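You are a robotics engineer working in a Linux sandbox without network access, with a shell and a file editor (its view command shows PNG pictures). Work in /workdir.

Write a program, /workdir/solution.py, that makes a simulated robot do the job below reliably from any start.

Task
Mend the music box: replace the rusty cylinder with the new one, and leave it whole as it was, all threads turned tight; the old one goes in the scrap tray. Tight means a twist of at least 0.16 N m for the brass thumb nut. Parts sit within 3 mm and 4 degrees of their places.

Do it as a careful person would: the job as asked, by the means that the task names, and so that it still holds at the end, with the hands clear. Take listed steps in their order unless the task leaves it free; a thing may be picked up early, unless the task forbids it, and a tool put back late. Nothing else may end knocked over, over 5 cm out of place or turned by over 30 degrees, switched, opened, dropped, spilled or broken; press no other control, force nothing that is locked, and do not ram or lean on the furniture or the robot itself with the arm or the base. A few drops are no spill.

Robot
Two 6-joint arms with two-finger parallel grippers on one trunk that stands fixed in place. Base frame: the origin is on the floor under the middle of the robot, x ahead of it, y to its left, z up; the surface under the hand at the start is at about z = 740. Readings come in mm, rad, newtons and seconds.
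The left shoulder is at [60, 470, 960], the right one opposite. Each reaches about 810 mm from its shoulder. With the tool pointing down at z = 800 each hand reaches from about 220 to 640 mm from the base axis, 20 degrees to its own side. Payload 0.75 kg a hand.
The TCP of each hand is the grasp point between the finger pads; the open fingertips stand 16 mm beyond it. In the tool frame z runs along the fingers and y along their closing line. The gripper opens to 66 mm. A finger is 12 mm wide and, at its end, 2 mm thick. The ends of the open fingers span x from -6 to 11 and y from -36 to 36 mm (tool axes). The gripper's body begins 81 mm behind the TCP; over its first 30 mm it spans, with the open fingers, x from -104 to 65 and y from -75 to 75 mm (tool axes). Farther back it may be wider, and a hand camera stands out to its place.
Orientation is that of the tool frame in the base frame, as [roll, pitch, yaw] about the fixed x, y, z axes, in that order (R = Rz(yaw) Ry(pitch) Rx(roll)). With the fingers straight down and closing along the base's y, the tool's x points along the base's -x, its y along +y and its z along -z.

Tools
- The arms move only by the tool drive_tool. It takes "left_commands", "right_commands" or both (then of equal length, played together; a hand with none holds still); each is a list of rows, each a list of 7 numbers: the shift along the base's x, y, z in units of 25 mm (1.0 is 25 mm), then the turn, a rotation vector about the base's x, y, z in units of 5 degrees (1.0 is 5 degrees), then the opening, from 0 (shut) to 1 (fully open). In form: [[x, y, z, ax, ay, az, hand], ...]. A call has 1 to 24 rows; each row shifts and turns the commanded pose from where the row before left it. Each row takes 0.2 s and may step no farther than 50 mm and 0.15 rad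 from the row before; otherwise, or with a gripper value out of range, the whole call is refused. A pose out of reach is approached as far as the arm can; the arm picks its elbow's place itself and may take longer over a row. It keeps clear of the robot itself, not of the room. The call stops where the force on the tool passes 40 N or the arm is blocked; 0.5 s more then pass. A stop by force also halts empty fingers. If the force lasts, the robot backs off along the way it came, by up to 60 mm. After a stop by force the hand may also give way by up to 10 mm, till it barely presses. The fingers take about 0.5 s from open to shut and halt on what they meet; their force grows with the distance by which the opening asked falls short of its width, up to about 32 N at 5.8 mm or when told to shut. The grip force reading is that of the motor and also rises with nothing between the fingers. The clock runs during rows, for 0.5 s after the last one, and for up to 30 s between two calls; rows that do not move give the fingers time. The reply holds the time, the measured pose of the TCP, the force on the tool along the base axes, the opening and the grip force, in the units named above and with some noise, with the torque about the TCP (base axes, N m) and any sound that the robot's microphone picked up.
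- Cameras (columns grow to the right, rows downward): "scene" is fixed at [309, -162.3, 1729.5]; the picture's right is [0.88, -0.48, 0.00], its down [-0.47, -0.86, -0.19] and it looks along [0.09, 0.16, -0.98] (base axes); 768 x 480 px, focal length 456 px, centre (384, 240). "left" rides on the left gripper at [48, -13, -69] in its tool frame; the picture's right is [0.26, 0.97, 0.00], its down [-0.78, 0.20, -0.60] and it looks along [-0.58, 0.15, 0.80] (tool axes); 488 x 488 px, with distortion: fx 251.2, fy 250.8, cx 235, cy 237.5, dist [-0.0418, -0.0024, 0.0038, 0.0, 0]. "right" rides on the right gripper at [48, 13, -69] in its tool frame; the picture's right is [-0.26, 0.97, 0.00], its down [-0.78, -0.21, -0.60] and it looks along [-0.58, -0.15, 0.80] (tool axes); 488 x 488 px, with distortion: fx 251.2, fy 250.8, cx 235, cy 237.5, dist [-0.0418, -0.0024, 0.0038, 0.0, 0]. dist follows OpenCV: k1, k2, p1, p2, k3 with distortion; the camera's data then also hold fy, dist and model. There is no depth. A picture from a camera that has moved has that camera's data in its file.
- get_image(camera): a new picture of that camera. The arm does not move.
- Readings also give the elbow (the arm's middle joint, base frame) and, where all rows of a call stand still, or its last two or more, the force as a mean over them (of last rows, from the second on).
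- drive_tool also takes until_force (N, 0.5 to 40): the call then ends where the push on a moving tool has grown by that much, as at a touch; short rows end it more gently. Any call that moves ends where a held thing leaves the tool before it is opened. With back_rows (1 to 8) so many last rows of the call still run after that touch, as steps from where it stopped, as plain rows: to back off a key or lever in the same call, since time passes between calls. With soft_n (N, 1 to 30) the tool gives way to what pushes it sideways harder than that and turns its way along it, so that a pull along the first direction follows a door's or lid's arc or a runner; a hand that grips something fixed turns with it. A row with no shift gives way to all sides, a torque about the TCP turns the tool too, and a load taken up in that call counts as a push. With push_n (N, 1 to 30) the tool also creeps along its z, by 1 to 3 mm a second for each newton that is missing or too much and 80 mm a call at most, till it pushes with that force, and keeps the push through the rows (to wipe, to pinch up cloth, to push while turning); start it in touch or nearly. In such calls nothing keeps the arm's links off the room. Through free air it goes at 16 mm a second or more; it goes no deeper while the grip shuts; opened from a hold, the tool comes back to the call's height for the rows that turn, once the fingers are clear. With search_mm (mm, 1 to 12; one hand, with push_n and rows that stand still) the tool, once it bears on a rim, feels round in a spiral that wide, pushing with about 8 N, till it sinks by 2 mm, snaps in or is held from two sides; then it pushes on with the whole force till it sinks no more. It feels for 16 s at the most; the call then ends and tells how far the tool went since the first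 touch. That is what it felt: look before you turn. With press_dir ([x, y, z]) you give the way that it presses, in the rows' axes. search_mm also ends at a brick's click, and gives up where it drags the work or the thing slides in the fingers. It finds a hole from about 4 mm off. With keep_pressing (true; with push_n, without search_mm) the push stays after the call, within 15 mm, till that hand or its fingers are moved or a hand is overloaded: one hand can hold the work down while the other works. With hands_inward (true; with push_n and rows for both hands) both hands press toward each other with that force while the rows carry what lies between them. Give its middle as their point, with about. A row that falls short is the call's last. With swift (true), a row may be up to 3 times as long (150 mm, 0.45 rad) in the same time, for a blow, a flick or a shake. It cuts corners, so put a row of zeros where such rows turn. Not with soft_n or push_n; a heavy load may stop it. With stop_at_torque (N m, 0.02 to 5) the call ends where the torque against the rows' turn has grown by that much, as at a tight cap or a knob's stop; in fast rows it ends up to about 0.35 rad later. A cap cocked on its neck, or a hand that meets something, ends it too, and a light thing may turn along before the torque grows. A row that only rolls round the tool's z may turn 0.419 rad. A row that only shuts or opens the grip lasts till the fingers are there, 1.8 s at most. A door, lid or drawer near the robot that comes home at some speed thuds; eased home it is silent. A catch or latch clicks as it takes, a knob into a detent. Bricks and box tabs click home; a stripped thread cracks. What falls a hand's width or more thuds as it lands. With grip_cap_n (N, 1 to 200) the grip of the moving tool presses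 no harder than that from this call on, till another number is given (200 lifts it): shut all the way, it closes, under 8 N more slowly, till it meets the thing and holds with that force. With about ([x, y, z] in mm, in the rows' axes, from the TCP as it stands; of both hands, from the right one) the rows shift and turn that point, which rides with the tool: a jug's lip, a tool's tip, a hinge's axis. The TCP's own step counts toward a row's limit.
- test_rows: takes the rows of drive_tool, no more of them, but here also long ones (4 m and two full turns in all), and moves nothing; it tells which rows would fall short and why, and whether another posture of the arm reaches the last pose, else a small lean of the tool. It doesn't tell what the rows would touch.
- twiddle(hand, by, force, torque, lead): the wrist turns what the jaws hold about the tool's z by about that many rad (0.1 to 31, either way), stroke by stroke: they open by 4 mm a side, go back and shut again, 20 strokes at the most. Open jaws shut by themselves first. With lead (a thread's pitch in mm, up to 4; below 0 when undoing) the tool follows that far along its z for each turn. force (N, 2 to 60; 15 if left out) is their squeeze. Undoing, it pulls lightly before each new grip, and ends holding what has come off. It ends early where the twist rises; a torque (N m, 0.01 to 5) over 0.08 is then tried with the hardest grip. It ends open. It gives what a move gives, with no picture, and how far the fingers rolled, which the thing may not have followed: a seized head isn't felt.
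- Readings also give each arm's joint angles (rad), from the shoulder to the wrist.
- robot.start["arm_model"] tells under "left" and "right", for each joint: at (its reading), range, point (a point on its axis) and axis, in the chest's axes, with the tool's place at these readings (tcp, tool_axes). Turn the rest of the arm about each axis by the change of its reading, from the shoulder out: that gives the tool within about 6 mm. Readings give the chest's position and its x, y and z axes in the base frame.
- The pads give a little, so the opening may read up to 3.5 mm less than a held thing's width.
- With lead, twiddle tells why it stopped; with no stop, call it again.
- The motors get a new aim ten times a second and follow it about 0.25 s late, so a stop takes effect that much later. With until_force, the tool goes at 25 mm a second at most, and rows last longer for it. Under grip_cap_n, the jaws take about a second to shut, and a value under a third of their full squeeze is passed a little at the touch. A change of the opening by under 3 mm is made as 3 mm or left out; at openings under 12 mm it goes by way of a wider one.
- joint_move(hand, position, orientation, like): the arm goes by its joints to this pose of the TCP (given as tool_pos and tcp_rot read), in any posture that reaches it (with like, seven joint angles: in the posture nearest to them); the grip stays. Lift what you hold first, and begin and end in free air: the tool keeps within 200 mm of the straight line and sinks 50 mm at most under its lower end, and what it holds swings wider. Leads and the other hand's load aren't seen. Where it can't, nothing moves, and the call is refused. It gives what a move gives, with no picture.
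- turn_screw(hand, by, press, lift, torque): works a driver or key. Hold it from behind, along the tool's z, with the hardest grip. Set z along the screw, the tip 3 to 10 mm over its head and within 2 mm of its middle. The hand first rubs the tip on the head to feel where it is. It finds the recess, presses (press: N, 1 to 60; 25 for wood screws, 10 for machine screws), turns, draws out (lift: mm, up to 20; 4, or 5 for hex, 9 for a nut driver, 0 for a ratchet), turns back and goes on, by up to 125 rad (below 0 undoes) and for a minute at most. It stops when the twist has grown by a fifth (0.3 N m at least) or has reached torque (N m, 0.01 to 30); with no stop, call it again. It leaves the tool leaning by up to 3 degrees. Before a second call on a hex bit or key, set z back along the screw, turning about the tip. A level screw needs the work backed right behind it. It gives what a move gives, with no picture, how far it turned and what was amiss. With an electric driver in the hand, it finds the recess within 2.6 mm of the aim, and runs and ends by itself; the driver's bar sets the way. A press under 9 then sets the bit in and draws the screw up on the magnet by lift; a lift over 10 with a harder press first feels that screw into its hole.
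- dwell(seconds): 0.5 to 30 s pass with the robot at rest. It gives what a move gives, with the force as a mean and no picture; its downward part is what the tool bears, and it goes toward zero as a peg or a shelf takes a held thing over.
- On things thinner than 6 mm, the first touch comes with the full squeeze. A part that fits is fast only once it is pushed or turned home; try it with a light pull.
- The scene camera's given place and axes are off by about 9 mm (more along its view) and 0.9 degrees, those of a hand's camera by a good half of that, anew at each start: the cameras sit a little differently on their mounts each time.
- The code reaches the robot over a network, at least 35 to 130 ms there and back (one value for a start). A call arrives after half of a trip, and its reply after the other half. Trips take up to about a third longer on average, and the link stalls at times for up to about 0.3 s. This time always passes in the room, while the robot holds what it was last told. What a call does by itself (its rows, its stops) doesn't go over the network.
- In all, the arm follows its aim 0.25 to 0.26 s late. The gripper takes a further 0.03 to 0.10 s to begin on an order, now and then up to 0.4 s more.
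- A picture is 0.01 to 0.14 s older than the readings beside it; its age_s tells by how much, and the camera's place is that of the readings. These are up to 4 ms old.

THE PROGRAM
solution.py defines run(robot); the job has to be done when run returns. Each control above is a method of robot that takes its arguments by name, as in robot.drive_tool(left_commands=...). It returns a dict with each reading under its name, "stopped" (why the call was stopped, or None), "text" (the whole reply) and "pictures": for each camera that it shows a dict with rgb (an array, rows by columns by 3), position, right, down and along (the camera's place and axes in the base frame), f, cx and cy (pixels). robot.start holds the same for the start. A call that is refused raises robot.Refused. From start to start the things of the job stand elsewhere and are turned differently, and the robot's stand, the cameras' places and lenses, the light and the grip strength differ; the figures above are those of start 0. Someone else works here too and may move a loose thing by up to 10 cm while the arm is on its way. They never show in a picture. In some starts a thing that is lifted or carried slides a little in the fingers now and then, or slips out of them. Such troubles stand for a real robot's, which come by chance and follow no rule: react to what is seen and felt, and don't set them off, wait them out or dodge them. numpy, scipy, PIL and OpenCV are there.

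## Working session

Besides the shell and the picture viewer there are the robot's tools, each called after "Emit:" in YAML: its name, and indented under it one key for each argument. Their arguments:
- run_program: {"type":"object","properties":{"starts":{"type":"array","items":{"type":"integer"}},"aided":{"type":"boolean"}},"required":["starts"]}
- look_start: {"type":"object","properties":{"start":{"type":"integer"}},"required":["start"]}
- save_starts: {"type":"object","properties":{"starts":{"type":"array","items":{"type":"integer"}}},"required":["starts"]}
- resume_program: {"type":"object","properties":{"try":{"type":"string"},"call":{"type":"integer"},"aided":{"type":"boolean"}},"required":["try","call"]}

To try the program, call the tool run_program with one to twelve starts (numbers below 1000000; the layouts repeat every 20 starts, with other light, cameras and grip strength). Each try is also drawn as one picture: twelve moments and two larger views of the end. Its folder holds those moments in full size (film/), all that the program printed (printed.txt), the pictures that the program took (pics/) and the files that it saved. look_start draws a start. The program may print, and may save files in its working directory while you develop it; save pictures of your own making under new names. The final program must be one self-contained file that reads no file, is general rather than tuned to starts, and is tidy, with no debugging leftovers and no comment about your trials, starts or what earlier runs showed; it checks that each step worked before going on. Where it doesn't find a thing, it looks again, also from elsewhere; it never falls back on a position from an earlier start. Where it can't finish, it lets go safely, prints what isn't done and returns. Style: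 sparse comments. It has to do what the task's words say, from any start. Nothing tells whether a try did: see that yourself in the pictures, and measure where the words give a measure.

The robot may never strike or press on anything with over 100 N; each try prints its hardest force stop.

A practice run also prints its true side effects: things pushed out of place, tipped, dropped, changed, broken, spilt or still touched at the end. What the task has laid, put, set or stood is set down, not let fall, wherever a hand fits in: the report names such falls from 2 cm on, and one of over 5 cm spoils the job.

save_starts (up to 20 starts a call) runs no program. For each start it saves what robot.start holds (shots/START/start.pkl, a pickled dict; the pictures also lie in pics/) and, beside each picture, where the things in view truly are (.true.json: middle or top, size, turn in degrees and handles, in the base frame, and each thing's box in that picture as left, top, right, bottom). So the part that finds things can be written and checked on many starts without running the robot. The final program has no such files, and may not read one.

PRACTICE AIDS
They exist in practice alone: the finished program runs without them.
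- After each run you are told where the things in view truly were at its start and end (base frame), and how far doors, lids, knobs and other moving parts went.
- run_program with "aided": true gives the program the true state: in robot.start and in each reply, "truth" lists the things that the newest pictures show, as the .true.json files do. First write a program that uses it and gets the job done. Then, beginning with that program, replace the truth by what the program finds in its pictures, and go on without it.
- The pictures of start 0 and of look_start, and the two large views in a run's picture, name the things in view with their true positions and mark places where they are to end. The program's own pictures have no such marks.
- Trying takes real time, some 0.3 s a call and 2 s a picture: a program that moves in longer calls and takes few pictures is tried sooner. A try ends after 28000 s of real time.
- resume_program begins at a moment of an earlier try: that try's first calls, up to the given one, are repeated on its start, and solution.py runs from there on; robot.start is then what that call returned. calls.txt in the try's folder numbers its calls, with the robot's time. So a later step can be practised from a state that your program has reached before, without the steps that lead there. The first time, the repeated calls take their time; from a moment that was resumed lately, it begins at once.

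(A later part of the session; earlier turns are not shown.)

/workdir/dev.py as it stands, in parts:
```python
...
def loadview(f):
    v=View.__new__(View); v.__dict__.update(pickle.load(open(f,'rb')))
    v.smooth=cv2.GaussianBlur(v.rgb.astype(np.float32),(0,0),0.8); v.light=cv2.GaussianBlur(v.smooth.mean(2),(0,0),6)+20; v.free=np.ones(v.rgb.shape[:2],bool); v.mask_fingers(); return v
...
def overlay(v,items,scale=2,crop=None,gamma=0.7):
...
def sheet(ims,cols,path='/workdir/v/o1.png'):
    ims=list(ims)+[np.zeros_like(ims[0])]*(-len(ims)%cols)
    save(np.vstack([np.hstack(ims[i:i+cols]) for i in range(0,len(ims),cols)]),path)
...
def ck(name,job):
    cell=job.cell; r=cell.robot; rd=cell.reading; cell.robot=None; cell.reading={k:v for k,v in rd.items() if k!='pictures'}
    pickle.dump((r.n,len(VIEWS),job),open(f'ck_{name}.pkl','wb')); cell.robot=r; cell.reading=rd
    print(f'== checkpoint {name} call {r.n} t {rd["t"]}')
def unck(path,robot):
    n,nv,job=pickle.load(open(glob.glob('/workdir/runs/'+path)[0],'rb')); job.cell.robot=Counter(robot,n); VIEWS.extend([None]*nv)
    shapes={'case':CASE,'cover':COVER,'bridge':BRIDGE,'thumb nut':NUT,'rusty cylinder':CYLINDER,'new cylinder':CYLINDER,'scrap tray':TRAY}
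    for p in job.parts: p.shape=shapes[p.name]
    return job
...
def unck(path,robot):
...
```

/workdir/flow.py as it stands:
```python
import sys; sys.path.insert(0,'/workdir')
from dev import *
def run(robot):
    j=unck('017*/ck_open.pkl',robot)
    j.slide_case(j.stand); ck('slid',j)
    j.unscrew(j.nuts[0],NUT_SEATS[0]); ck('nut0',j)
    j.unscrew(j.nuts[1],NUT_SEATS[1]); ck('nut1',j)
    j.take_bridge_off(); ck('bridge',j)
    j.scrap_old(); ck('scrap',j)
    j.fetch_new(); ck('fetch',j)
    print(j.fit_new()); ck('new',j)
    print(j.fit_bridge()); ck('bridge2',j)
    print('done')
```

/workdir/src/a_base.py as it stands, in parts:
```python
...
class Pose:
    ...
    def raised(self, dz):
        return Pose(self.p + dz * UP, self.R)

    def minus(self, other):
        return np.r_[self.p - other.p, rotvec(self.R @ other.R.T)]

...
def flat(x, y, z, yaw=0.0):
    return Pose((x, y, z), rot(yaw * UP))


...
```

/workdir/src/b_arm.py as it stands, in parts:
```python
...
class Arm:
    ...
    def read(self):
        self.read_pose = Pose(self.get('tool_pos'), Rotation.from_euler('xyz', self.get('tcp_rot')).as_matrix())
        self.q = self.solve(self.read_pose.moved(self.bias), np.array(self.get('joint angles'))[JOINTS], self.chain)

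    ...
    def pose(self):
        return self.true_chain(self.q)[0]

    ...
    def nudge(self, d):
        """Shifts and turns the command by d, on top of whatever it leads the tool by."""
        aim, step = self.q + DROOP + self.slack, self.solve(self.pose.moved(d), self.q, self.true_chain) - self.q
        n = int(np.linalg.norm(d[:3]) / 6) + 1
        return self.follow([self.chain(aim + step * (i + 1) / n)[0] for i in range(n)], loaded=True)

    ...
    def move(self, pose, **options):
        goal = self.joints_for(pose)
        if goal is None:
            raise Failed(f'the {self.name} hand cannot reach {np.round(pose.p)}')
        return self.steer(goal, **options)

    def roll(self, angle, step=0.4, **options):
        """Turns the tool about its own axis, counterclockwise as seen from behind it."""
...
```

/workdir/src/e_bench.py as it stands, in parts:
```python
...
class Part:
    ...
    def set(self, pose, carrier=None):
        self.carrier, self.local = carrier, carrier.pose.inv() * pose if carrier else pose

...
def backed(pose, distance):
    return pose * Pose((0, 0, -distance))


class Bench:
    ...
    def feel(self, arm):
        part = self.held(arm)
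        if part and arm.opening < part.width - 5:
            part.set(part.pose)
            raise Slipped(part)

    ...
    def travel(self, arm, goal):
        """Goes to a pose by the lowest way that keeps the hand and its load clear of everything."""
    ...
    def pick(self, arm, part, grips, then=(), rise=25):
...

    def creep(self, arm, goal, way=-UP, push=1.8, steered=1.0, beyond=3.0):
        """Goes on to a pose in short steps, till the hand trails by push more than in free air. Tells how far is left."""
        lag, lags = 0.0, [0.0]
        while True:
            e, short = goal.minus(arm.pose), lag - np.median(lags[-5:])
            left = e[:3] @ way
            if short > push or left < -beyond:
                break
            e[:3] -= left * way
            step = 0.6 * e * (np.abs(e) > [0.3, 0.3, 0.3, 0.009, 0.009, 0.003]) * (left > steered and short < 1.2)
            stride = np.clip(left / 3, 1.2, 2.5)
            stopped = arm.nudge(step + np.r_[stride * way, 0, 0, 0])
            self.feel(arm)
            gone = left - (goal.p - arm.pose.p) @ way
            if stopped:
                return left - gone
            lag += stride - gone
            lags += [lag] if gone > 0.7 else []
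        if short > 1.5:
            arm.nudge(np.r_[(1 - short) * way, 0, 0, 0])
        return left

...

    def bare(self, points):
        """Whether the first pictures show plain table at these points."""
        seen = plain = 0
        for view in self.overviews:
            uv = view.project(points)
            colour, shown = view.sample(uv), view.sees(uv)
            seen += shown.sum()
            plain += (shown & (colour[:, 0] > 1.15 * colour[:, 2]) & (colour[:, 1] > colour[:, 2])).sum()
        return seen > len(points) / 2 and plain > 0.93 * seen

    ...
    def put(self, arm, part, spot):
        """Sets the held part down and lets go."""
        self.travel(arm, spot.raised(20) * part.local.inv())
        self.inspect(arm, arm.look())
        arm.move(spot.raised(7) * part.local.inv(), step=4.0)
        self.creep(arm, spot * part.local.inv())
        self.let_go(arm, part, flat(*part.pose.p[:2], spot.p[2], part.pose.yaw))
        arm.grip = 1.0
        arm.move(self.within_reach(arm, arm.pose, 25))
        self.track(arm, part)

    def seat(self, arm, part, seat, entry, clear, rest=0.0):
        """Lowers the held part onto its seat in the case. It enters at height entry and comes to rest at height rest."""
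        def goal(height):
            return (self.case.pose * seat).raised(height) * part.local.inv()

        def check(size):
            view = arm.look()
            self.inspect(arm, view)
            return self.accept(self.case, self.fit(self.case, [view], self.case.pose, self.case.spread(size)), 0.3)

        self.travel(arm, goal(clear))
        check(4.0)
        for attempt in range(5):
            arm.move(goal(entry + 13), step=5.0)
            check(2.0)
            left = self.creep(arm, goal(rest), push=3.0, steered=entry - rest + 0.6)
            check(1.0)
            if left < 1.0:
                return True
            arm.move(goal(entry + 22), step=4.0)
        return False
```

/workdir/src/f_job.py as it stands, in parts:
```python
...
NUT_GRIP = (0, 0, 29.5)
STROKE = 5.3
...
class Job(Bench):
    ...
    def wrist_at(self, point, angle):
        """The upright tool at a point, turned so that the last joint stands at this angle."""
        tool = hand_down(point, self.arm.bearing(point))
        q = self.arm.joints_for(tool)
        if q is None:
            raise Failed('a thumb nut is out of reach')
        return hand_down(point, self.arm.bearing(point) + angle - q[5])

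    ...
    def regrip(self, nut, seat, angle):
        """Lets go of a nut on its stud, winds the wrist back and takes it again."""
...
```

```bash
cd /workdir; grep -n "==" runs/020*/printed.txt
```

```text
153:== checkpoint nut0 call 185 t 232.2
322:== checkpoint nut1 call 307 t 393.8
365:== checkpoint bridge call 333 t 431.3
461:== checkpoint scrap call 395 t 503.2
518:== checkpoint fetch call 430 t 545.1
602:== checkpoint new call 482 t 596.4
664:== checkpoint bridge2 call 522 t 633.9
```

View /workdir/runs/020_start118/film.png

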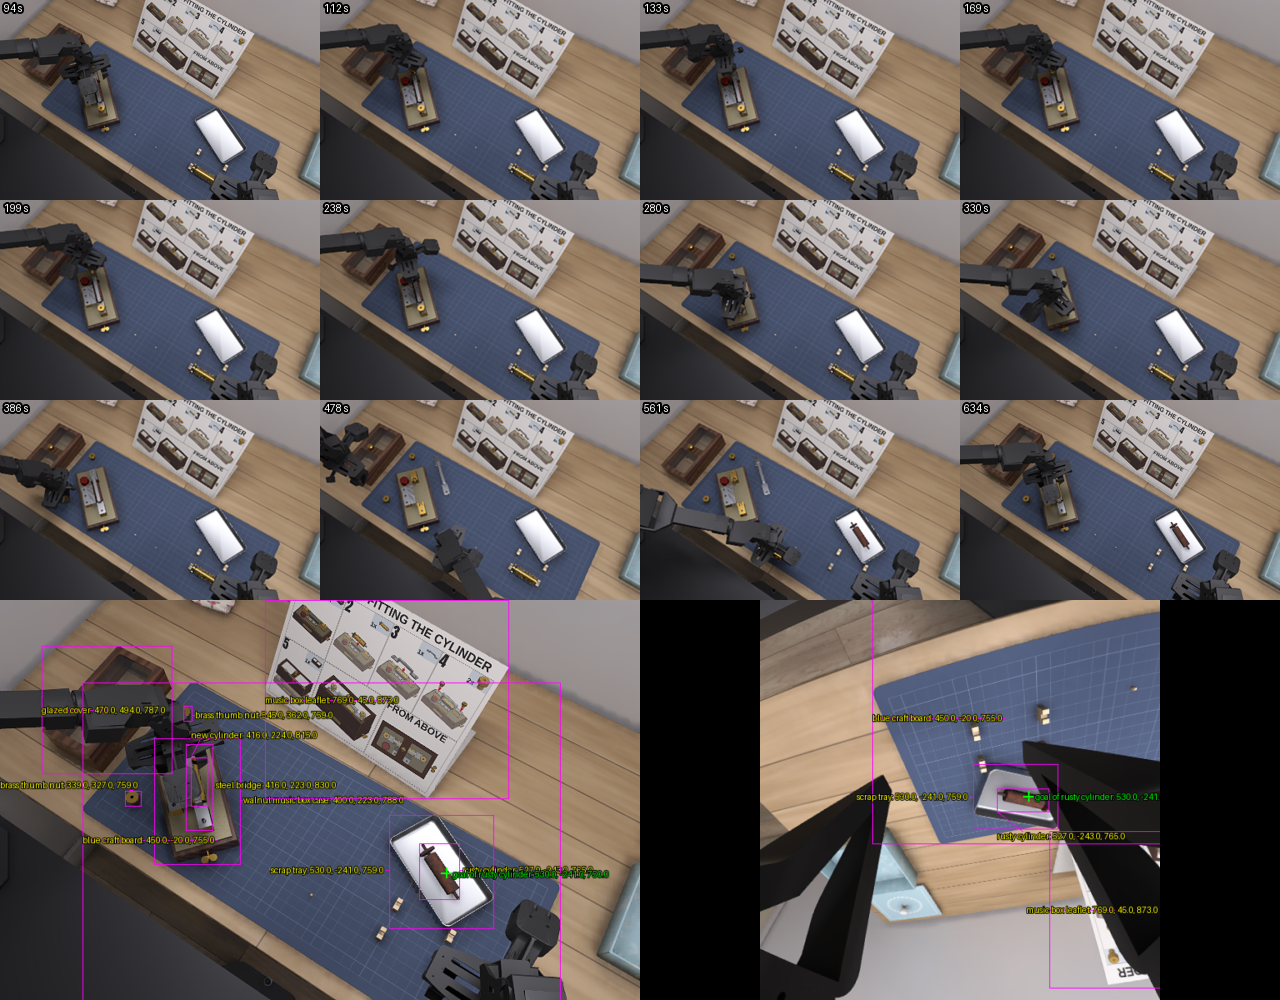

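```bash
cd /workdir; cp -r src src_bak020; sed -n 322,625p runs/020*/printed.txt | grep -v "look v\| n1 p" | cut -c1-100; sed -n 565,600p runs/020*/printed.txt | grep " n1 p" | cut -c1-100
```

```text
== checkpoint nut1 call 307 t 393.8
 > pick l bridge 
 > reach_for l bridge  
 > travel l [-33.6 253.5 906.5]
  c308 t400 l n24 p  -62.6  290.2  879.0 tilt 1.0 q5 -0.31 op 65.5 F  -3.4   1.1   0.8 Tz -0.03 
  c309 t403 l n14 p  -37.0  254.9  902.9 tilt 0.6 q5 -1.78 op 65.5 F  -2.1   2.1  -0.2 Tz -0.04 
   fit v41 case     s4.0 share 0.53 n 434 d   0.1  -0.0   0.0 |   0.0   0.0  -0.1
  c311 t405 l n5 p  -34.0  252.9  872.7 tilt 0.1 q5 -1.77 op 29.5 F  -0.1   0.9   1.7 Tz  0.04 
   fit v42 case     s2.0 share 0.54 n 310 d   0.1   0.2   0.0 |   0.0   0.0   0.1
  c313 t407 l n6 p  -32.8  254.8  859.5 tilt 0.1 q5 -1.78 op 29.5 F   0.3  -0.9   1.0 Tz -0.02 
 > creep l [-33.4 253.7 846.5]    
 < creep left -0.6
   fit v43 bridge   s2.0 share 0.49 n 204 d  -0.7   0.1  -0.9 |   0.0   1.4  -0.4
 > lift l 
  c322 t415 l n8 p  -32.7  254.3  859.5 tilt 0.5 q5 -1.77 op 11.5 F  -0.1   0.8  -5.2 Tz  0.01 
  c323 t416 l n2 p  -33.5  254.8  875.7 tilt 0.5 q5 -1.77 op 11.5 F   0.1  -0.1  -3.6 Tz -0.01 
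 > put l bridge [ 94. 248. 746.]
 > travel l [ 94.3 248.9 794.8]
  c324 t422 l n9 p   94.2  249.1  874.6 tilt 1.0 q5 -1.89 op 11.5 F  -4.7   2.5  -2.1 Tz  0.03 
  c325 t424 l n6 p   92.7  248.9  796.7 tilt 1.7 q5 -1.89 op 11.5 F   1.1  -0.9   0.7 Tz -0.02 
   fit v44 bridge   s2.0 share 0.56 n 215 d   0.2   0.1   0.2 |   0.3  -0.2   0.2
  c327 t426 l n6 p   96.0  248.4  781.8 tilt 1.4 q5 -1.90 op 11.5 F  -2.9   2.6  -0.1 Tz  0.01 
 > creep l [ 94.3 249.  774.5]
 < creep left 7.2
 > let_go l bridge [ 97.5 246.5 746. ]
  c331 t430 l n5 p   95.9  248.6  814.5 tilt 1.7 q5 -1.90 op 30.4 F  -0.3  -0.1  -2.3 Tz -0.02 
  c332 t431 l n2 p   94.3  249.6  838.9 tilt 1.9 q5 -1.90 op 66.1 F   0.8  -0.5  -2.1 Tz -0.02 
   fit v45 bridge   s4.0 share 0.60 n 401 d   0.5   0.0   0.0 |   0.0   0.0   0.3
== checkpoint bridge call 333 t 431.3
 > pick l rusty cylinder 
 > reach_for l rusty cylinder  
 > travel l [ -6.2 227.5 874.5]
  c334 t434 l n7 p   -4.3  225.2  877.1 tilt 31.8 q5 -1.75 op 66.1 F  -5.3   5.2  -0.3 Tz  0.00 
   fit v46 case     s4.0 share 0.54 n 437 d  -0.1  -0.3   0.0 |   0.0   0.0  -0.0
  c336 t436 l n6 p  -19.8  240.4  843.5 tilt 32.7 q5 -1.74 op 38.0 F   6.6  -3.5  -1.3 Tz  0.00 
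   fit v47 case     s2.0 share 0.54 n 340 d  -0.2   0.1   0.0 |   0.0   0.0   0.1
  c338 t437 l n5 p  -26.6  243.2  833.9 tilt 32.3 q5 -1.75 op 38.0 F   6.0  -4.2  -1.2 Tz  0.00 
 > creep l [-30.6 248.1 823.6]    
 < creep left 0.0
   fit v48 rusty cy s2.0 share 0.50 n 265 d   0.1  -0.1   0.9 |   0.4  -0.3  -0.2
 > lift l 
  c349 t447 l n8 p  -30.3  247.9  841.4 tilt 31.6 q5 -1.75 op 25.4 F   1.7  -1.4  -2.1 Tz  0.04 
  c350 t448 l n2 p  -32.2  249.1  862.3 tilt 31.5 q5 -1.75 op 25.4 F   1.7  -1.0  -1.9 Tz  0.02 
 > put l rusty cylinder [-146.    32.   760.3]
 > travel l [-145.7   29.9  789.1]
  c352 t453 l n15 p -149.6   34.6  878.3 tilt 0.6 q5 -0.51 op 25.4 F  -1.1   2.9  -0.8 Tz -0.01 
  c353 t455 l n7 p -142.7   30.7  784.7 tilt 0.3 q5 -0.50 op 25.4 F  -1.1   0.9   0.9 Tz -0.01 
   fit v49 rusty cy s2.0 share 0.53 n 284 d   0.1  -0.0  -0.5 |   0.2   0.0  -0.0
  c355 t457 l n5 p -146.0   26.0  778.9 tilt 1.5 q5 -0.51 op 25.4 F   0.9  -0.4   0.4 Tz  0.01 
 > creep l [-145.8   30.   769.6]
 < creep left 4.7
 > let_go l rusty cylinder [-146.4   31.3  760.3]
  c362 t464 l n5 p -145.8   30.1  804.8 tilt 1.1 q5 -0.50 op 38.3 F   0.5   0.7  -1.8 Tz  0.03 
  c363 t465 l n2 p -145.9   30.0  832.4 tilt 1.5 q5 -0.51 op 66.1 F   1.4  -1.7  -0.9 Tz  0.02 
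   fit v50 rusty cy s4.0 share 0.53 n 332 d  -7.7  -0.5   0.7 |   2.4   0.2   0.6
 > travel l [-147.   355.2 1000. ]
  c365 t468 l n14 p -147.1  355.6 1005.6 tilt 0.5 q5  0.44 op 66.1 F   1.7  -2.2   0.3 Tz -0.03 
 > pick r rusty cylinder 
 > reach_for r rusty cylinder  
 > travel r [-153.8   25.9  831.8]
  c366 t474 r n24 p -153.1   25.5  831.6 tilt 3.4 q5  2.55 op 66.1 F  -1.4  -3.7   0.5 Tz -0.03 
   fit v51 rusty cy s4.0 share 0.50 n 334 d   0.1  -0.3  -0.8 |  -0.3  -0.0  -0.1
  c369 t476 r n5 p -155.4   24.5  794.6 tilt 1.8 q5  2.58 op 38.0 F   0.4  -0.2   0.8 Tz -0.01 
   fit v52 rusty cy s2.0 share 0.51 n 326 d   0.1  -0.0  -0.0 |   0.4   0.0   0.0
  c371 t478 r n5 p -154.3   28.4  785.3 tilt 2.3 q5  2.58 op 38.0 F  -1.4  -1.4   2.1 Tz  0.02 
 > creep r [-153.8   28.   771. ]    
 < creep left 0.4
   fit v53 rusty cy s2.0 share 0.45 n 277 d   1.4   0.1   0.0 |  -0.1   0.0  -0.4
 > lift r 
  c382 t488 r n8 p -153.7   26.2  781.4 tilt 2.2 q5  2.58 op 25.4 F   0.5   2.1  -3.5 Tz  0.02 
  c383 t489 r n2 p -152.9   28.2  795.3 tilt 2.3 q5  2.59 op 25.4 F   1.0   0.2  -3.1 Tz -0.03 
 > put r rusty cylinder [  77.4 -212.3  764.3]
 > travel r [  76.  -213.7  795.6]
  c384 t491 r n2 p -152.1   28.8  819.1 tilt 2.5 q5  2.59 op 25.4 F  -0.2  -0.1  -3.0 Tz  0.02 
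  c385 t495 r n19 p   75.5 -215.4  825.9 tilt 1.2 q5  2.52 op 25.4 F  -3.5  -1.4  -1.2 Tz  0.02 
  c386 t496 r n2 p   80.0 -211.8  787.3 tilt 0.4 q5  2.52 op 25.4 F  -3.4  -1.4  -0.1 Tz  0.04 
   fit v54 rusty cy s2.0 share 0.56 n 277 d  -0.3   0.1  -0.7 |  -0.5   0.3   0.1
  c388 t497 r n2 p   73.4 -215.3  777.7 tilt 0.7 q5  2.52 op 25.4 F   5.8   2.3  -2.1 Tz  0.01 
 > creep r [  76.2 -213.8  776.2]
 < creep left 1.6
 > let_go r rusty cylinder [  75.6 -213.3  764.3]
  c393 t502 r n5 p   77.4 -213.8  815.1 tilt 1.0 q5  2.52 op 38.3 F   1.8   0.7  -2.8 Tz  0.03 
  c394 t503 r n2 p   76.9 -214.6  839.2 tilt 1.0 q5  2.52 op 66.1 F   0.1   0.5  -1.9 Tz  0.01 
   fit v55 rusty cy s4.0 share 0.67 n 333 d   0.5   0.2  -0.5 |   1.3  -0.7   0.1
== checkpoint scrap call 395 t 503.2
 > pick r new cylinder 
 > reach_for r new cylinder  
 > travel r [ -79.7 -231.3  836.6]
  c396 t506 r n8 p  -79.9 -232.2  841.0 tilt 0.4 q5  2.17 op 66.1 F   2.2   1.4  -1.9 Tz  0.00 
   fit v56 new cyli s4.0 share 0.46 n 303 d  -0.1  -0.4   0.3 |  -0.3  -0.0  -0.1
  c398 t508 r n6 p  -80.9 -232.0  802.2 tilt 0.7 q5  2.18 op 38.0 F  -1.3  -0.3   1.0 Tz  0.01 
   fit v57 new cyli s2.0 share 0.43 n 299 d  -0.2   0.1  -0.2 |  -0.5   0.0   0.3
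   fit v57 new cyli s14.0 share 0.43 n 299 d  -0.3   0.1  -0.3 |  -0.6   0.0   0.3
  c400 t510 r n6 p  -79.9 -231.1  791.7 tilt 0.6 q5  2.18 op 38.0 F  -2.1  -1.8   0.8 Tz -0.01 
 > creep r [ -80.  -231.6  776.7]    
 < creep left -0.5
   fit v58 new cyli s2.0 share 0.43 n 253 d  -0.2  -0.3   0.8 |   0.6   0.0  -0.1
   fit v58 new cyli s8.0 share 0.43 n 253 d  -0.2  -0.3   0.9 |   0.7   0.0  -0.2
 > lift r 
  c410 t519 r n8 p  -80.0 -232.4  791.6 tilt 1.0 q5  2.19 op 25.4 F   0.9  -0.6  -3.8 Tz -0.03 
 > put r new cylinder [-146.    32.   760.3]
 > travel r [-146.5   28.   790.2]
  c413 t525 r n16 p -145.0   25.5  813.0 tilt 1.2 q5  2.66 op 25.4 F  -2.4  -2.9  -0.8 Tz  0.05 
  c414 t526 r n2 p -149.5   27.0  789.2 tilt 1.1 q5  2.67 op 25.4 F   0.5   0.8   0.1 Tz -0.01 
   fit v59 new cyli s2.0 share 0.41 n 278 d   0.0  -0.1  -0.4 |  -0.3   0.0   0.3
   fit v59 new cyli s8.0 share 0.41 n 277 d   0.0  -0.1  -0.3 |  -0.3  -0.0   0.3
  c416 t528 r n5 p -146.6   27.7  776.1 tilt 0.6 q5  2.67 op 25.4 F   1.0   1.1   0.2 Tz  0.00 
 > creep r [-146.5   28.1  770.6]
 < creep left -1.6
 > let_go r new cylinder [-146.1   31.2  760.3]
  c426 t538 r n5 p -145.1   29.6  801.6 tilt 0.6 q5  2.67 op 38.3 F   1.9   1.7  -3.4 Tz -0.02 
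  c427 t539 r n2 p -146.1   28.4  825.6 tilt 0.8 q5  2.67 op 66.1 F   0.6   0.7  -1.1 Tz -0.01 
   fit v60 new cyli s4.0 share 0.44 n 332 d   0.6  -1.0  -2.8 |  -0.2  -0.0  -0.7
   fit v60 new cyli s14.0 share 0.44 n 331 d   0.6  -1.0  -2.8 |  -0.2  -0.0  -0.7
 > travel r [-147.  -304.8 1000. ]
  c429 t544 r n24 p -147.4 -300.8 1007.5 tilt 0.6 q5  0.52 op 66.1 F   1.6   1.1   0.5 Tz  0.03 
== checkpoint fetch call 430 t 545.1
 > pick l new cylinder  
 > reach_for l new cylinder  
 > travel l [-145.5   28.4  828.5]
  c431 t549 l n15 p -144.6   25.7  824.6 tilt 0.8 q5 -0.58 op 66.1 F  -2.7   4.6  -0.5 Tz  0.06 
   fit v61 new cyli s4.0 share 0.49 n 329 d   0.0   0.5   1.1 |   1.0  -0.0   0.0
  c433 t551 l n5 p -146.0   30.9  792.6 tilt 1.8 q5 -0.57 op 38.0 F  -0.7   1.3   1.0 Tz -0.02 
   fit v62 new cyli s2.0 share 0.45 n 322 d   0.2  -0.6  -0.9 |  -1.5   0.0  -0.1
  c435 t552 l n5 p -145.7   29.1  781.5 tilt 0.3 q5 -0.59 op 38.0 F   0.6  -3.0  -0.1 Tz -0.02 
 > creep l [-145.3   28.2  768.7]    
 < creep left 10.8
 > travel l [-145.2   29.   828.7]
  c441 t558 l n2 p -145.2   29.1  828.7 tilt 0.9 q5 -0.59 op 66.1 F  -0.3   0.5  -1.5 Tz  0.03 
   fit v63 new cyli s4.0 share 0.47 n 330 d  -0.1   0.2  -0.4 |  -0.0  -0.0  -0.1
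  c443 t559 l n5 p -145.5   29.3  796.9 tilt 0.8 q5 -0.60 op 38.0 F   0.3  -0.6   1.4 Tz  0.00 
   fit v64 new cyli s2.0 share 0.44 n 322 d   0.1  -0.4  -0.0 |  -0.5   0.0   0.1
   fit v64 new cyli s14.0 share 0.44 n 322 d   0.1  -0.4  -0.0 |  -0.5   0.0   0.1
  c445 t561 l n6 p -144.7   29.2  781.2 tilt 1.2 q5 -0.59 op 38.0 F   0.8  -0.7   0.8 Tz -0.01 
 > creep l [-145.2   28.1  768.4]    
 < creep left -1.6
   fit v65 new cyli s2.0 share 0.36 n 287 d  -0.2   0.5   1.4 |   1.6  -0.0   0.1
   fit v65 new cyli s8.0 share 0.42 n 283 d  -0.3   1.1   2.8 |   3.3  -0.1   0.2
 > lift l 
  c453 t569 l n8 p -145.2   30.5  778.5 tilt 0.7 q5 -0.59 op 25.4 F  -0.3  -0.1  -3.0 Tz  0.00 
  c454 t570 l n2 p -145.6   29.6  793.0 tilt 1.2 q5 -0.60 op 25.4 F   2.7  -4.5  -2.9 Tz  0.03 
 > seat l new cylinder [ 0.  12.  68.3]  
 > travel l [-31.1 250.8 864.6]
  c455 t572 l n7 p -144.7   30.8  875.2 tilt 0.8 q5 -0.59 op 25.4 F  -1.0  -0.2  -3.3 Tz  0.02 
  c456 t576 l n15 p  -32.7  249.0  880.8 tilt 32.6 q5 -1.77 op 25.4 F  -5.4   3.4  -1.5 Tz  0.01 
   fit v66 new cyli s2.0 share 0.43 n 287 d  -1.3   0.5  -2.4 |   0.8  -0.7  -0.8
   fit v66 new cyli s8.0 share 0.44 n 287 d  -1.3   0.5  -2.4 |   0.8  -0.7  -0.8
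   fit v66 case     s4.0 share 0.53 n 195 d   0.0   0.0   0.0 |   0.0   0.0  -0.1
  c459 t578 l n5 p  -26.6  250.2  855.0 tilt 32.4 q5 -1.77 op 25.4 F  -4.5   3.2   0.2 Tz  0.01 
   fit v67 new cyli s2.0 share 0.44 n 289 d  -0.1   0.0  -0.1 |  -0.1   0.0   0.0
   fit v67 new cyli s8.0 share 0.44 n 288 d  -0.1   0.0  -0.1 |  -0.1   0.1   0.0
   fit v67 case     s2.0 share 0.52 n 215 d   0.0   0.1   0.0 |   0.0   0.0   0.0
 > creep l [-29.6 250.6 822.1]
 < creep left 0.3
   fit v68 new cyli s2.0 share 0.41 n 258 d   0.3  -0.0   0.7 |   0.1  -0.1   0.0
   fit v68 new cyli s8.0 share 0.41 n 258 d   0.3  -0.0   0.7 |   0.1  -0.2   0.0
   fit v68 case     s1.0 share 0.50 n 263 d  -0.1  -0.0   0.0 |   0.0   0.0  -0.0
 > let_go l new cylinder [-33.7 253.6 814.3] case
  c482 t596 l n5 p  -14.5  241.0  851.9 tilt 33.2 q5 -1.75 op 38.3 F  -5.5   4.0  -0.4 Tz  0.02 
True
== checkpoint new call 482 t 596.4
 > pick l bridge  
 > reach_for l bridge  
 > travel l [ 98.  246.5 834.5]
  c483 t598 l n7 p   96.9  247.8  831.1 tilt 0.8 q5 -1.91 op 66.1 F   7.0  -3.1  -1.0 Tz -0.01 
   fit v69 bridge   s4.0 share 0.62 n 402 d   0.0   0.0   0.0 |   0.0   0.0  -0.0
  c485 t600 l n5 p   98.5  245.0  804.6 tilt 0.4 q5 -1.90 op 30.1 F   0.9  -0.3   1.5 Tz -0.02 
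   fit v70 bridge   s2.0 share 0.59 n 391 d   0.2  -0.0   0.0 |   0.0   0.0   0.0
  c487 t602 l n7 p   94.5  248.9  783.4 tilt 0.5 q5 -1.90 op 30.1 F  -4.4   1.9   0.7 Tz  0.02 
 > creep l [ 98.2 246.5 774.5]    
 < creep left 0.3
   fit v71 bridge   s2.0 share 0.58 n 214 d   0.2  -0.5  -0.5 |   0.4   1.1  -0.0
 > lift l 
  c496 t611 l n8 p  102.5  245.7  791.1 tilt 0.6 q5 -1.89 op 11.5 F   3.3  -1.8  -3.7 Tz -0.01 
  c461 t580 l n1 p  -26.7  250.2  851.6 tilt 32.4 q5 -1.77 op 25.4 F   2.1  -2.3   0.6 Tz -0.01 
  c462 t580 l n1 p  -28.2  249.4  849.5 tilt 32.5 q5 -1.77 op 25.4 F   1.7  -1.7  -0.4 Tz -0.04 
  c463 t581 l n1 p  -29.2  250.6  847.8 tilt 32.7 q5 -1.77 op 25.4 F   1.3  -0.7   0.3 Tz -0.01 
  c464 t582 l n1 p  -28.7  250.1  847.0 tilt 32.5 q5 -1.77 op 25.4 F   1.0  -1.2   0.0 Tz -0.03 
  c465 t583 l n1 p  -29.4  250.2  843.6 tilt 32.4 q5 -1.76 op 25.4 F   1.3  -0.9   0.2 Tz -0.01 
  c466 t583 l n1 p  -30.0  250.9  840.8 tilt 32.7 q5 -1.76 op 25.4 F  -2.9   1.6  -1.6 Tz  0.05 
  c467 t584 l n1 p  -30.5  251.1  838.6 tilt 33.1 q5 -1.76 op 25.4 F  -3.0   1.5  -0.4 Tz  0.02 
  c468 t585 l n1 p  -30.0  251.2  837.0 tilt 32.9 q5 -1.76 op 25.4 F  -1.6   0.9   0.4 Tz  0.02 
  c469 t586 l n1 p  -29.9  251.0  835.0 tilt 32.9 q5 -1.76 op 25.4 F  -1.9   0.4   0.2 Tz -0.03 
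  c470 t587 l n1 p  -29.9  251.0  832.7 tilt 32.9 q5 -1.76 op 25.4 F  -1.2   1.0   0.6 Tz -0.01 
  c471 t587 l n1 p  -28.7  250.5  831.8 tilt 32.5 q5 -1.76 op 25.4 F   0.9   0.0  -0.1 Tz  0.03 
  c472 t588 l n1 p  -28.6  250.5  829.5 tilt 32.7 q5 -1.76 op 25.4 F  -0.1  -0.2   0.4 Tz  0.07 
  c473 t589 l n1 p  -28.5  250.4  825.0 tilt 32.6 q5 -1.76 op 25.4 F   0.5  -0.2   0.3 Tz -0.02 
  c474 t590 l n1 p  -28.7  250.6  823.1 tilt 32.8 q5 -1.76 op 25.4 F  -1.3   0.8  -0.1 Tz  0.02 
  c475 t590 l n1 p  -28.7  250.6  822.5 tilt 32.7 q5 -1.76 op 25.4 F   0.9   0.4   3.5 Tz  0.03 
  c476 t591 l n1 p  -28.6  250.6  822.5 tilt 32.7 q5 -1.76 op 25.4 F   0.4   0.3   5.3 Tz  0.00 
  c477 t592 l n1 p  -28.6  250.6  822.4 tilt 32.7 q5 -1.76 op 25.4 F   2.1  -0.1   8.6 Tz -0.05 
  c478 t593 l n1 p  -28.6  250.6  822.4 tilt 32.7 q5 -1.76 op 25.4 F   0.6   0.6  10.3 Tz -0.05 
  c479 t594 l n1 p  -28.6  250.6  822.4 tilt 32.7 q5 -1.76 op 25.4 F   0.1  -0.6   8.2 Tz -0.08 
  c481 t595 l n1 p  -28.5  250.4  821.5 tilt 32.6 q5 -1.76 op 38.3 F   0.9   0.5   1.0 Tz -0.02 
```

```bash
cd /workdir; grep -E "^  c(32[5-9]|35[3-9]|36[01]|38[6-9]|39[0-2]|43[3-9]|440|41[4-9]|42[0-5]) " runs/020*/printed.txt | cut -c1-100; cat > an9.py <<'EOF'
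from dev import *
class R: start=None; Refused=None
j=unck('020*/ck_fetch.pkl',R)
ims=[]
for i,p in ((57,flat(-80,-230,766,-np.pi/2)),(62,j.new.pose),(52,j.new.pose),(67,None)):
    v=loadview('runs/020_start118/views/%03d.pkl'%i)
    if p is None: ims.append(overlay(v,[],1.3)); continue
    if i==52: p=flat(-153.9,30,760.3,j.new.pose.yaw)
    fs=[Fit([v],CYLINDER,p*flat(0,0,0,t),(6,6,3,0,.03,.3),[],p.R) for t in (0,np.pi)]
    print(i,[(round(f.share,2),f.count,f.pose.p,round(np.degrees(f.pose.yaw))) for f in fs])
    ims.append(overlay(v,[(CYLINDER,max(fs,key=lambda f:f.share).pose)],2.5,(p.p,317)))
sheet([cv2.resize(i,(634,634)) for i in ims],2)
EOF
python3 an9.py
```

```text
  c325 t424 l n6 p   92.7  248.9  796.7 tilt 1.7 q5 -1.89 op 11.5 F   1.1  -0.9   0.7 Tz -0.02 
  c327 t426 l n6 p   96.0  248.4  781.8 tilt 1.4 q5 -1.90 op 11.5 F  -2.9   2.6  -0.1 Tz  0.01 
  c328 t427 l n1 p   97.5  247.6  781.7 tilt 2.0 q5 -1.90 op 11.5 F   0.8   0.0  -0.8 Tz -0.02 
  c329 t428 l n1 p   97.4  247.7  781.4 tilt 2.0 q5 -1.90 op 11.5 F  -0.2  -0.5  -0.7 Tz  0.00 
  c353 t455 l n7 p -142.7   30.7  784.7 tilt 0.3 q5 -0.50 op 25.4 F  -1.1   0.9   0.9 Tz -0.01 
  c355 t457 l n5 p -146.0   26.0  778.9 tilt 1.5 q5 -0.51 op 25.4 F   0.9  -0.4   0.4 Tz  0.01 
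  c356 t458 l n1 p -146.1   26.4  777.8 tilt 1.6 q5 -0.51 op 25.4 F   1.1  -1.8   0.0 Tz  0.01 
  c357 t459 l n1 p -146.2   29.4  774.6 tilt 1.2 q5 -0.50 op 25.4 F   1.1  -2.5  -1.0 Tz  0.02 
  c358 t460 l n1 p -146.2   29.5  774.4 tilt 1.2 q5 -0.50 op 25.4 F   0.7  -1.9  -0.5 Tz  0.02 
  c359 t460 l n1 p -146.2   29.2  774.3 tilt 1.4 q5 -0.50 op 25.4 F   0.1   1.3   0.0 Tz -0.01 
  c360 t461 l n1 p -146.3   29.3  774.2 tilt 1.4 q5 -0.50 op 25.4 F  -0.5  -1.5  -0.8 Tz -0.03 
  c361 t462 l n1 p -146.4   29.3  774.1 tilt 1.4 q5 -0.50 op 38.5 F   0.5  -0.4   0.3 Tz  0.03 
  c386 t496 r n2 p   80.0 -211.8  787.3 tilt 0.4 q5  2.52 op 25.4 F  -3.4  -1.4  -0.1 Tz  0.04 
  c388 t497 r n2 p   73.4 -215.3  777.7 tilt 0.7 q5  2.52 op 25.4 F   5.8   2.3  -2.1 Tz  0.01 
  c389 t498 r n1 p   74.2 -214.9  777.6 tilt 0.8 q5  2.52 op 25.4 F   3.4   0.8  -1.7 Tz -0.02 
  c390 t499 r n1 p   74.3 -214.9  777.8 tilt 0.8 q5  2.52 op 25.4 F   1.6   0.3  -1.9 Tz -0.05 
  c391 t500 r n1 p   74.5 -214.8  778.0 tilt 0.8 q5  2.52 op 25.4 F   0.6  -0.2  -2.2 Tz -0.04 
  c392 t501 r n1 p   74.8 -215.0  778.3 tilt 0.8 q5  2.52 op 38.3 F   0.7   0.6  -1.2 Tz -0.02 
  c414 t526 r n2 p -149.5   27.0  789.2 tilt 1.1 q5  2.67 op 25.4 F   0.5   0.8   0.1 Tz -0.01 
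  c416 t528 r n5 p -146.6   27.7  776.1 tilt 0.6 q5  2.67 op 25.4 F   1.0   1.1   0.2 Tz  0.00 
  c417 t529 r n1 p -146.7   27.7  773.9 tilt 0.6 q5  2.67 op 25.4 F  -0.7  -0.5   0.2 Tz -0.05 
  c418 t529 r n1 p -146.6   27.7  773.0 tilt 0.6 q5  2.67 op 25.4 F  -0.5   0.9   0.3 Tz -0.03 
  c419 t530 r n1 p -146.7   27.0  772.2 tilt 0.6 q5  2.67 op 25.4 F   0.8   0.8   0.3 Tz -0.02 
  c420 t531 r n1 p -147.0   26.7  770.5 tilt 0.7 q5  2.67 op 25.4 F  -1.2  -1.3   0.9 Tz -0.04 
  c421 t532 r n1 p -147.0   26.7  770.2 tilt 0.8 q5  2.67 op 25.4 F  -0.5  -3.0   3.3 Tz  0.01 
  c422 t532 r n1 p -146.9   26.6  769.7 tilt 0.8 q5  2.67 op 25.4 F  -1.6  -5.1   4.5 Tz  0.07 
  c423 t533 r n1 p -146.7   27.3  769.0 tilt 0.7 q5  2.67 op 25.4 F  -2.9  -5.8   6.4 Tz  0.01 
  c424 t534 r n1 p -146.6   27.3  769.0 tilt 0.7 q5  2.67 op 25.4 F  -3.1  -4.8   3.2 Tz  0.02 
  c425 t536 r n1 p -146.9   26.3  769.4 tilt 1.0 q5  2.67 op 38.3 F  -1.3  -2.6   0.6 Tz -0.01 
  c433 t551 l n5 p -146.0   30.9  792.6 tilt 1.8 q5 -0.57 op 38.0 F  -0.7   1.3   1.0 Tz -0.02 
  c435 t552 l n5 p -145.7   29.1  781.5 tilt 0.3 q5 -0.59 op 38.0 F   0.6  -3.0  -0.1 Tz -0.02 
  c436 t553 l n1 p -145.1   27.0  781.6 tilt 1.1 q5 -0.59 op 38.0 F   1.3  -2.0   0.1 Tz -0.03 
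  c437 t554 l n1 p -145.2   28.3  779.7 tilt 1.2 q5 -0.59 op 38.0 F   1.2  -3.2   0.0 Tz -0.05 
  c438 t555 l n1 p -144.8   27.4  779.6 tilt 1.4 q5 -0.59 op 38.0 F   1.0  -1.7   0.6 Tz -0.04 
  c439 t556 l n1 p -145.2   28.7  778.4 tilt 1.2 q5 -0.59 op 38.0 F   1.4  -2.6   0.0 Tz -0.02 
  c440 t556 l n1 p -145.6   26.8  798.5 tilt 1.0 q5 -0.58 op 38.0 F   0.4   0.5  -1.0 Tz -0.01 
57 [(np.float64(0.42), 326, array([ -79.9 , -229.82,  766.03]), -90), (np.float64(0.31), 297, array([ -81.61, -228.54,  761.16]), 91)]
62 [(np.float64(0.45), 322, array([-145.24,   30.11,  757.7 ]), -90), (np.float64(0.38), 293, array([-145.02,   31.43,  754.56]), 89)]
52 [(np.float64(0.51), 326, array([-153.96,   30.49,  760.07]), -85), (np.float64(0.38), 295, array([-153.97,   31.93,  761.49]), 95)]
```

View /workdir/v/o1.png

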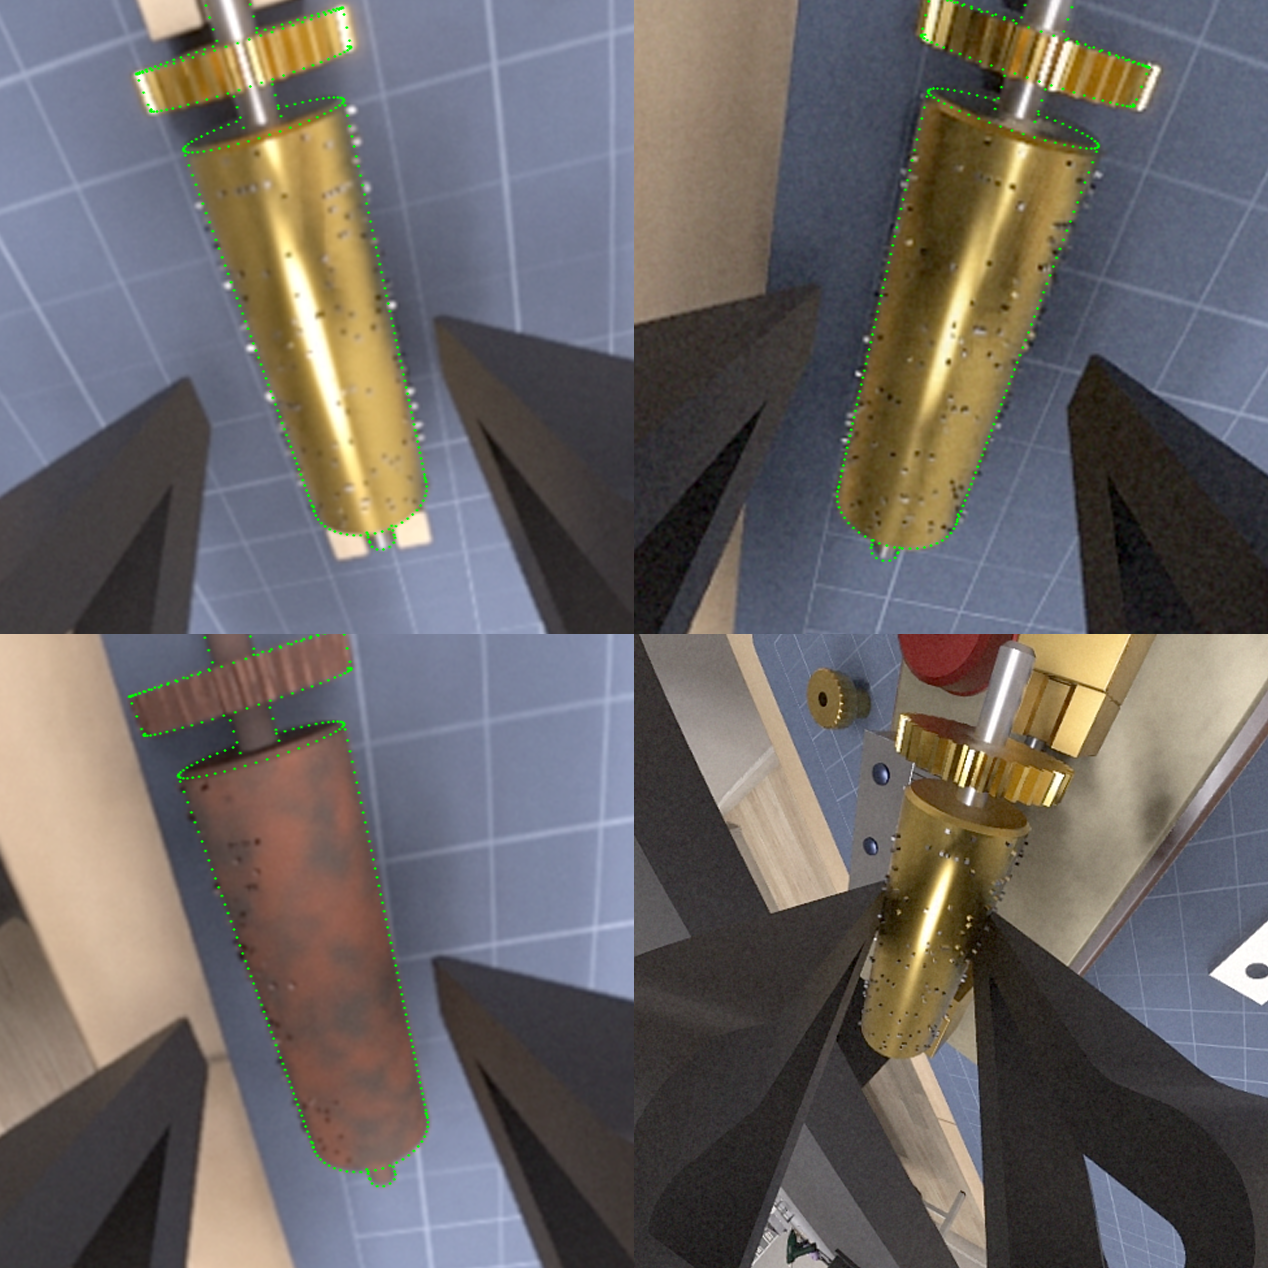

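```bash
cd /workdir
python3 - <<'EOF'
p='src/e_bench.py'; s=open(p).read()
a=s.index('    def creep(self'); b=s.index('    def bare(self')
s=s[:a]+'''    def creep(self, arm, goal, way=-UP, push=3.5, steered=1.0, beyond=4.0):
        """Goes on to a pose in short steps, till something holds the hand back by push. Tells how far is left."""
        friction, force, left = [0.0], 0.0, (goal.p - arm.pose.p) @ way
        for _ in range(60):
            if force > push or left < -beyond:
                break
            e = goal.minus(arm.pose) - np.r_[left * way, 0, 0, 0]
            step = 0.6 * e * (np.abs(e) > [0.3, 0.3, 0.3, 0.009, 0.009, 0.003]) * (left > steered and force < 2.5)
            stopped = arm.nudge(step + np.r_[np.clip(left / 3, 1.2, 2.5) * way, 0, 0, 0])
            self.feel(arm)
            left, before = (goal.p - arm.pose.p) @ way, left
            if stopped:
                return left
            force = -arm.force @ way - max(np.median(friction[-5:]), 0)
            if before - left > 0.8 and force < push + 3:
                friction.append(-arm.force @ way)
                force = 0.0
        if force > 2:
            arm.nudge(np.r_[(1 - force) / 2.2 * way, 0, 0, 0])
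        return left

    def approach(self, arm, goal, distance=9.0):
        """Brings the open fingers the last way to a pose; tells whether nothing was in their way."""
        return (arm.move(backed(goal, distance), step=4.0) is None
                and self.creep(arm, goal, goal.R[:, 2], 6.0, 0.0, -0.9) < 1.5)

'''+s[b:]
s=s.replace("push=3.0, steered=entry","push=7.0, steered=entry")
s=s.replace('''self.travel(arm, spot.raised(20) * part.local.inv())''','''self.travel(arm, spot.raised(25) * part.local.inv())''').replace("arm.move(spot.raised(7) *","arm.move(spot.raised(9) *")
open(p,'w').write(s)

p='src/f_job.py'; s=open(p).read()
s+='''
    def start_nut(self, nut, seat):
        """Sets a nut on its stud, with the wrist wound back."""
        arm = self.arm
        self.pick(arm, nut, [(0, nut.pose.inv() * self.wrist_at(nut.pose(NUT_GRIP), STROKE / 2))])
        tool = self.wrist_at((self.case.pose * seat)(NUT_GRIP), STROKE / 2)
        turned = seat * flat(0, 0, 0, (tool * nut.local).yaw - self.case.pose.yaw)
        return self.seat(arm, nut, turned, 8, 30, 6.5)
'''
open(p,'w').write(s)
EOF
cat > solution.py <<'EOF'
import sys; sys.path.insert(0,'/workdir')
from dev import *
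def run(robot):
    j=unck('020*/ck_bridge2.pkl',robot); a=j.arm
    nut,seat=j.nuts[0],NUT_SEATS[0]
    print(j.start_nut(nut,seat)); ck('started',j)
    a.nudge(np.r_[0,0,-1.5,0,0,0]); z=a.pose.p[2]
    for i in range(5):
        a.roll(-STROKE/5)
    print('sunk',z-a.pose.p[2])
    nut.set(j.case.pose*seat.raised(5.8),j.case)
    for i in range(9):
        h=j.regrip(nut,seat,STROKE/2); print('height',h)
        if h<1.4: break
        a.nudge(np.r_[0,0,-0.8,0,0,0]); a.roll(-STROKE); nut.local=seat.raised(h-0.84)
    ck('low',j)
EOF
```

```text
(no output)
```

Emit:
resume_program:
  try: "020_start118"
  call: 522
  aided: true

```text
start 118: the program ran to its end; ended at 783 s after 119 calls; force stops 0; side effects: tune nut is still touched; picture: runs/021_start118/film.png
truly, at the start (base frame, mm): walnut music box case middle [474.0, 114.0, 788.0], turned -132.0 degrees; new cylinder middle [372.0, -260.0, 767.0], turned -90.0 degrees; steel bridge middle [489.0, 113.0, 830.0], turned -132.0 degrees; glazed cover middle [481.0, 121.0, 832.0], turned -132.0 degrees; brass thumb nut middle [544.0, 175.0, 836.0], turned -132.0 degrees; brass thumb nut middle [435.0, 52.0, 836.0], turned -132.0 degrees; rusty cylinder middle [489.0, 114.0, 815.0], turned -132.0 degrees; scrap tray top [531.0, -241.0, 750.0], turned -118.0 degrees; blue craft board middle [451.0, -20.0, 755.0], turned -90.0 degrees; scrap tray middle [531.0, -241.0, 759.0], turned -118.0 degrees; music box leaflet middle [769.0, 45.0, 873.0], turned -95.0 degrees
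truly, at the end (base frame, mm): walnut music box case middle [398.0, 226.0, 788.0], turned -129.0 degrees; new cylinder middle [414.0, 227.0, 815.0], turned -129.0 degrees; steel bridge middle [414.0, 226.0, 830.0], turned -129.0 degrees; glazed cover middle [470.0, 494.0, 787.0], turned -178.0 degrees; brass thumb nut middle [465.0, 290.0, 837.0], turned 174.0 degrees; brass thumb nut middle [339.0, 326.0, 759.0], turned 130.0 degrees; rusty cylinder middle [527.0, -244.0, 765.0], turned -119.0 degrees; scrap tray top [530.0, -241.0, 750.0], turned -118.0 degrees; blue craft board middle [450.0, -20.0, 755.0], turned -90.0 degrees; scrap tray middle [530.0, -241.0, 759.0], turned -118.0 degrees; music box leaflet middle [769.0, 45.0, 873.0], turned -95.0 degrees
.6 F   1.6   0.2   0.9 Tz -0.03 
  c621 t755 l n1 p   16.3  320.3  855.6 tilt 0.4 q5  2.64 op 35.6 F   0.0  -0.7   0.5 Tz -0.03 
 < creep left 0.7
  c622 t756 l n1 p   16.5  320.6  855.4 tilt 0.4 q5  2.64 op 24.8 F   0.5  -0.5   6.6 Tz -0.02 
height 2.365430842844944
  c623 t757 l n1 p   16.5  320.6  855.4 tilt 0.4 q5  2.64 op 24.8 F  -0.2   0.6   7.4 Tz -0.07 
  c624 t760 l n14 p   16.6  320.0  854.5 tilt 0.4 q5 -2.65 op 24.7 F   1.3  -0.2   2.9 Tz  0.01 
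  c625 t761 l n1 p   16.5  320.2  854.4 tilt 0.4 q5 -2.66 op 35.6 F   0.9  -0.2   1.2 Tz  0.00 
  c626 t764 l n14 p   16.0  320.7  853.3 tilt 0.4 q5  2.64 op 35.6 F   0.8  -1.3   0.8 Tz  0.02 
  look v86 grid 2372 0.98 [-0.06  0.23 -0.17 -0.05  0.   -0.03]
   fit v86 case     s1.5 share 0.54 n 231 d  -0.4  -0.4   0.0 |   0.0   0.0   0.0
   fit v86 thumb nu s0.5 share 0.60 n 181 d   0.4   0.2   0.0 |   0.0   0.0   0.0
  c628 t766 l n1 p   15.9  320.9  853.1 tilt 0.4 q5  2.65 op 24.8 F   1.9  -0.1   1.9 Tz -0.01 
height 1.552598497927761
  c629 t766 l n1 p   16.0  320.9  853.1 tilt 0.4 q5  2.65 op 24.8 F   0.8   1.0   2.6 Tz -0.02 
  c630 t770 l n14 p   16.0  320.5  852.5 tilt 0.4 q5 -2.64 op 24.5 F   3.3  -0.5  -0.7 Tz  0.02 
  c631 t771 l n1 p   16.0  320.7  852.4 tilt 0.4 q5 -2.65 op 35.5 F   1.3  -0.6   2.0 Tz  0.02 
  c632 t774 l n14 p   15.7  321.4  851.8 tilt 0.5 q5  2.64 op 35.5 F   1.6  -0.1   1.1 Tz  0.00 
  look v87 grid 2270 0.97 [ 0.58  0.16  0.01 -0.03  0.07 -0.02]
   fit v87 case     s1.5 share 0.54 n 232 d  -0.1   0.3   0.0 |   0.0   0.0   0.0
   fit v87 thumb nu s0.5 share 0.59 n 181 d   0.2   0.1  -0.2 |   0.0   0.0   0.0
  c634 t776 l n5 p   17.8  318.1  871.9 tilt 0.5 q5  2.65 op 35.5 F  -0.5   0.7  -2.0 Tz  0.02 
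  c635 t778 l n5 p   16.3  321.7  861.5 tilt 0.2 q5  2.65 op 35.5 F   1.0   0.2   1.6 Tz -0.03 
 > creep l [ 16.5 320.1 853.1]    
  c636 t778 l n1 p   16.8  321.5  859.0 tilt 0.2 q5  2.65 op 35.5 F   1.3  -0.9   1.6 Tz -0.01 
  c637 t779 l n1 p   16.9  321.4  856.9 tilt 0.1 q5  2.65 op 35.5 F   0.7  -0.5   1.2 Tz -0.03 
  c638 t780 l n1 p   16.7  321.2  855.3 tilt 0.3 q5  2.65 op 35.5 F   1.3   0.0   1.7 Tz  0.02 
  c639 t781 l n1 p   16.6  321.2  854.6 tilt 0.3 q5  2.65 op 35.5 F   0.9  -0.1   1.8 Tz -0.02 
  c640 t782 l n1 p   15.7  320.5  853.0 tilt 0.3 q5  2.65 op 35.5 F  -1.4   0.5   0.9 Tz  0.03 
 < creep left -0.1
  c641 t782 l n1 p   16.2  321.0  852.8 tilt 0.3 q5  2.65 op 24.7 F   0.3   0.3   4.6 Tz -0.02 
height 0.5536789555113728
== checkpoint low call 641 t 782.5
```

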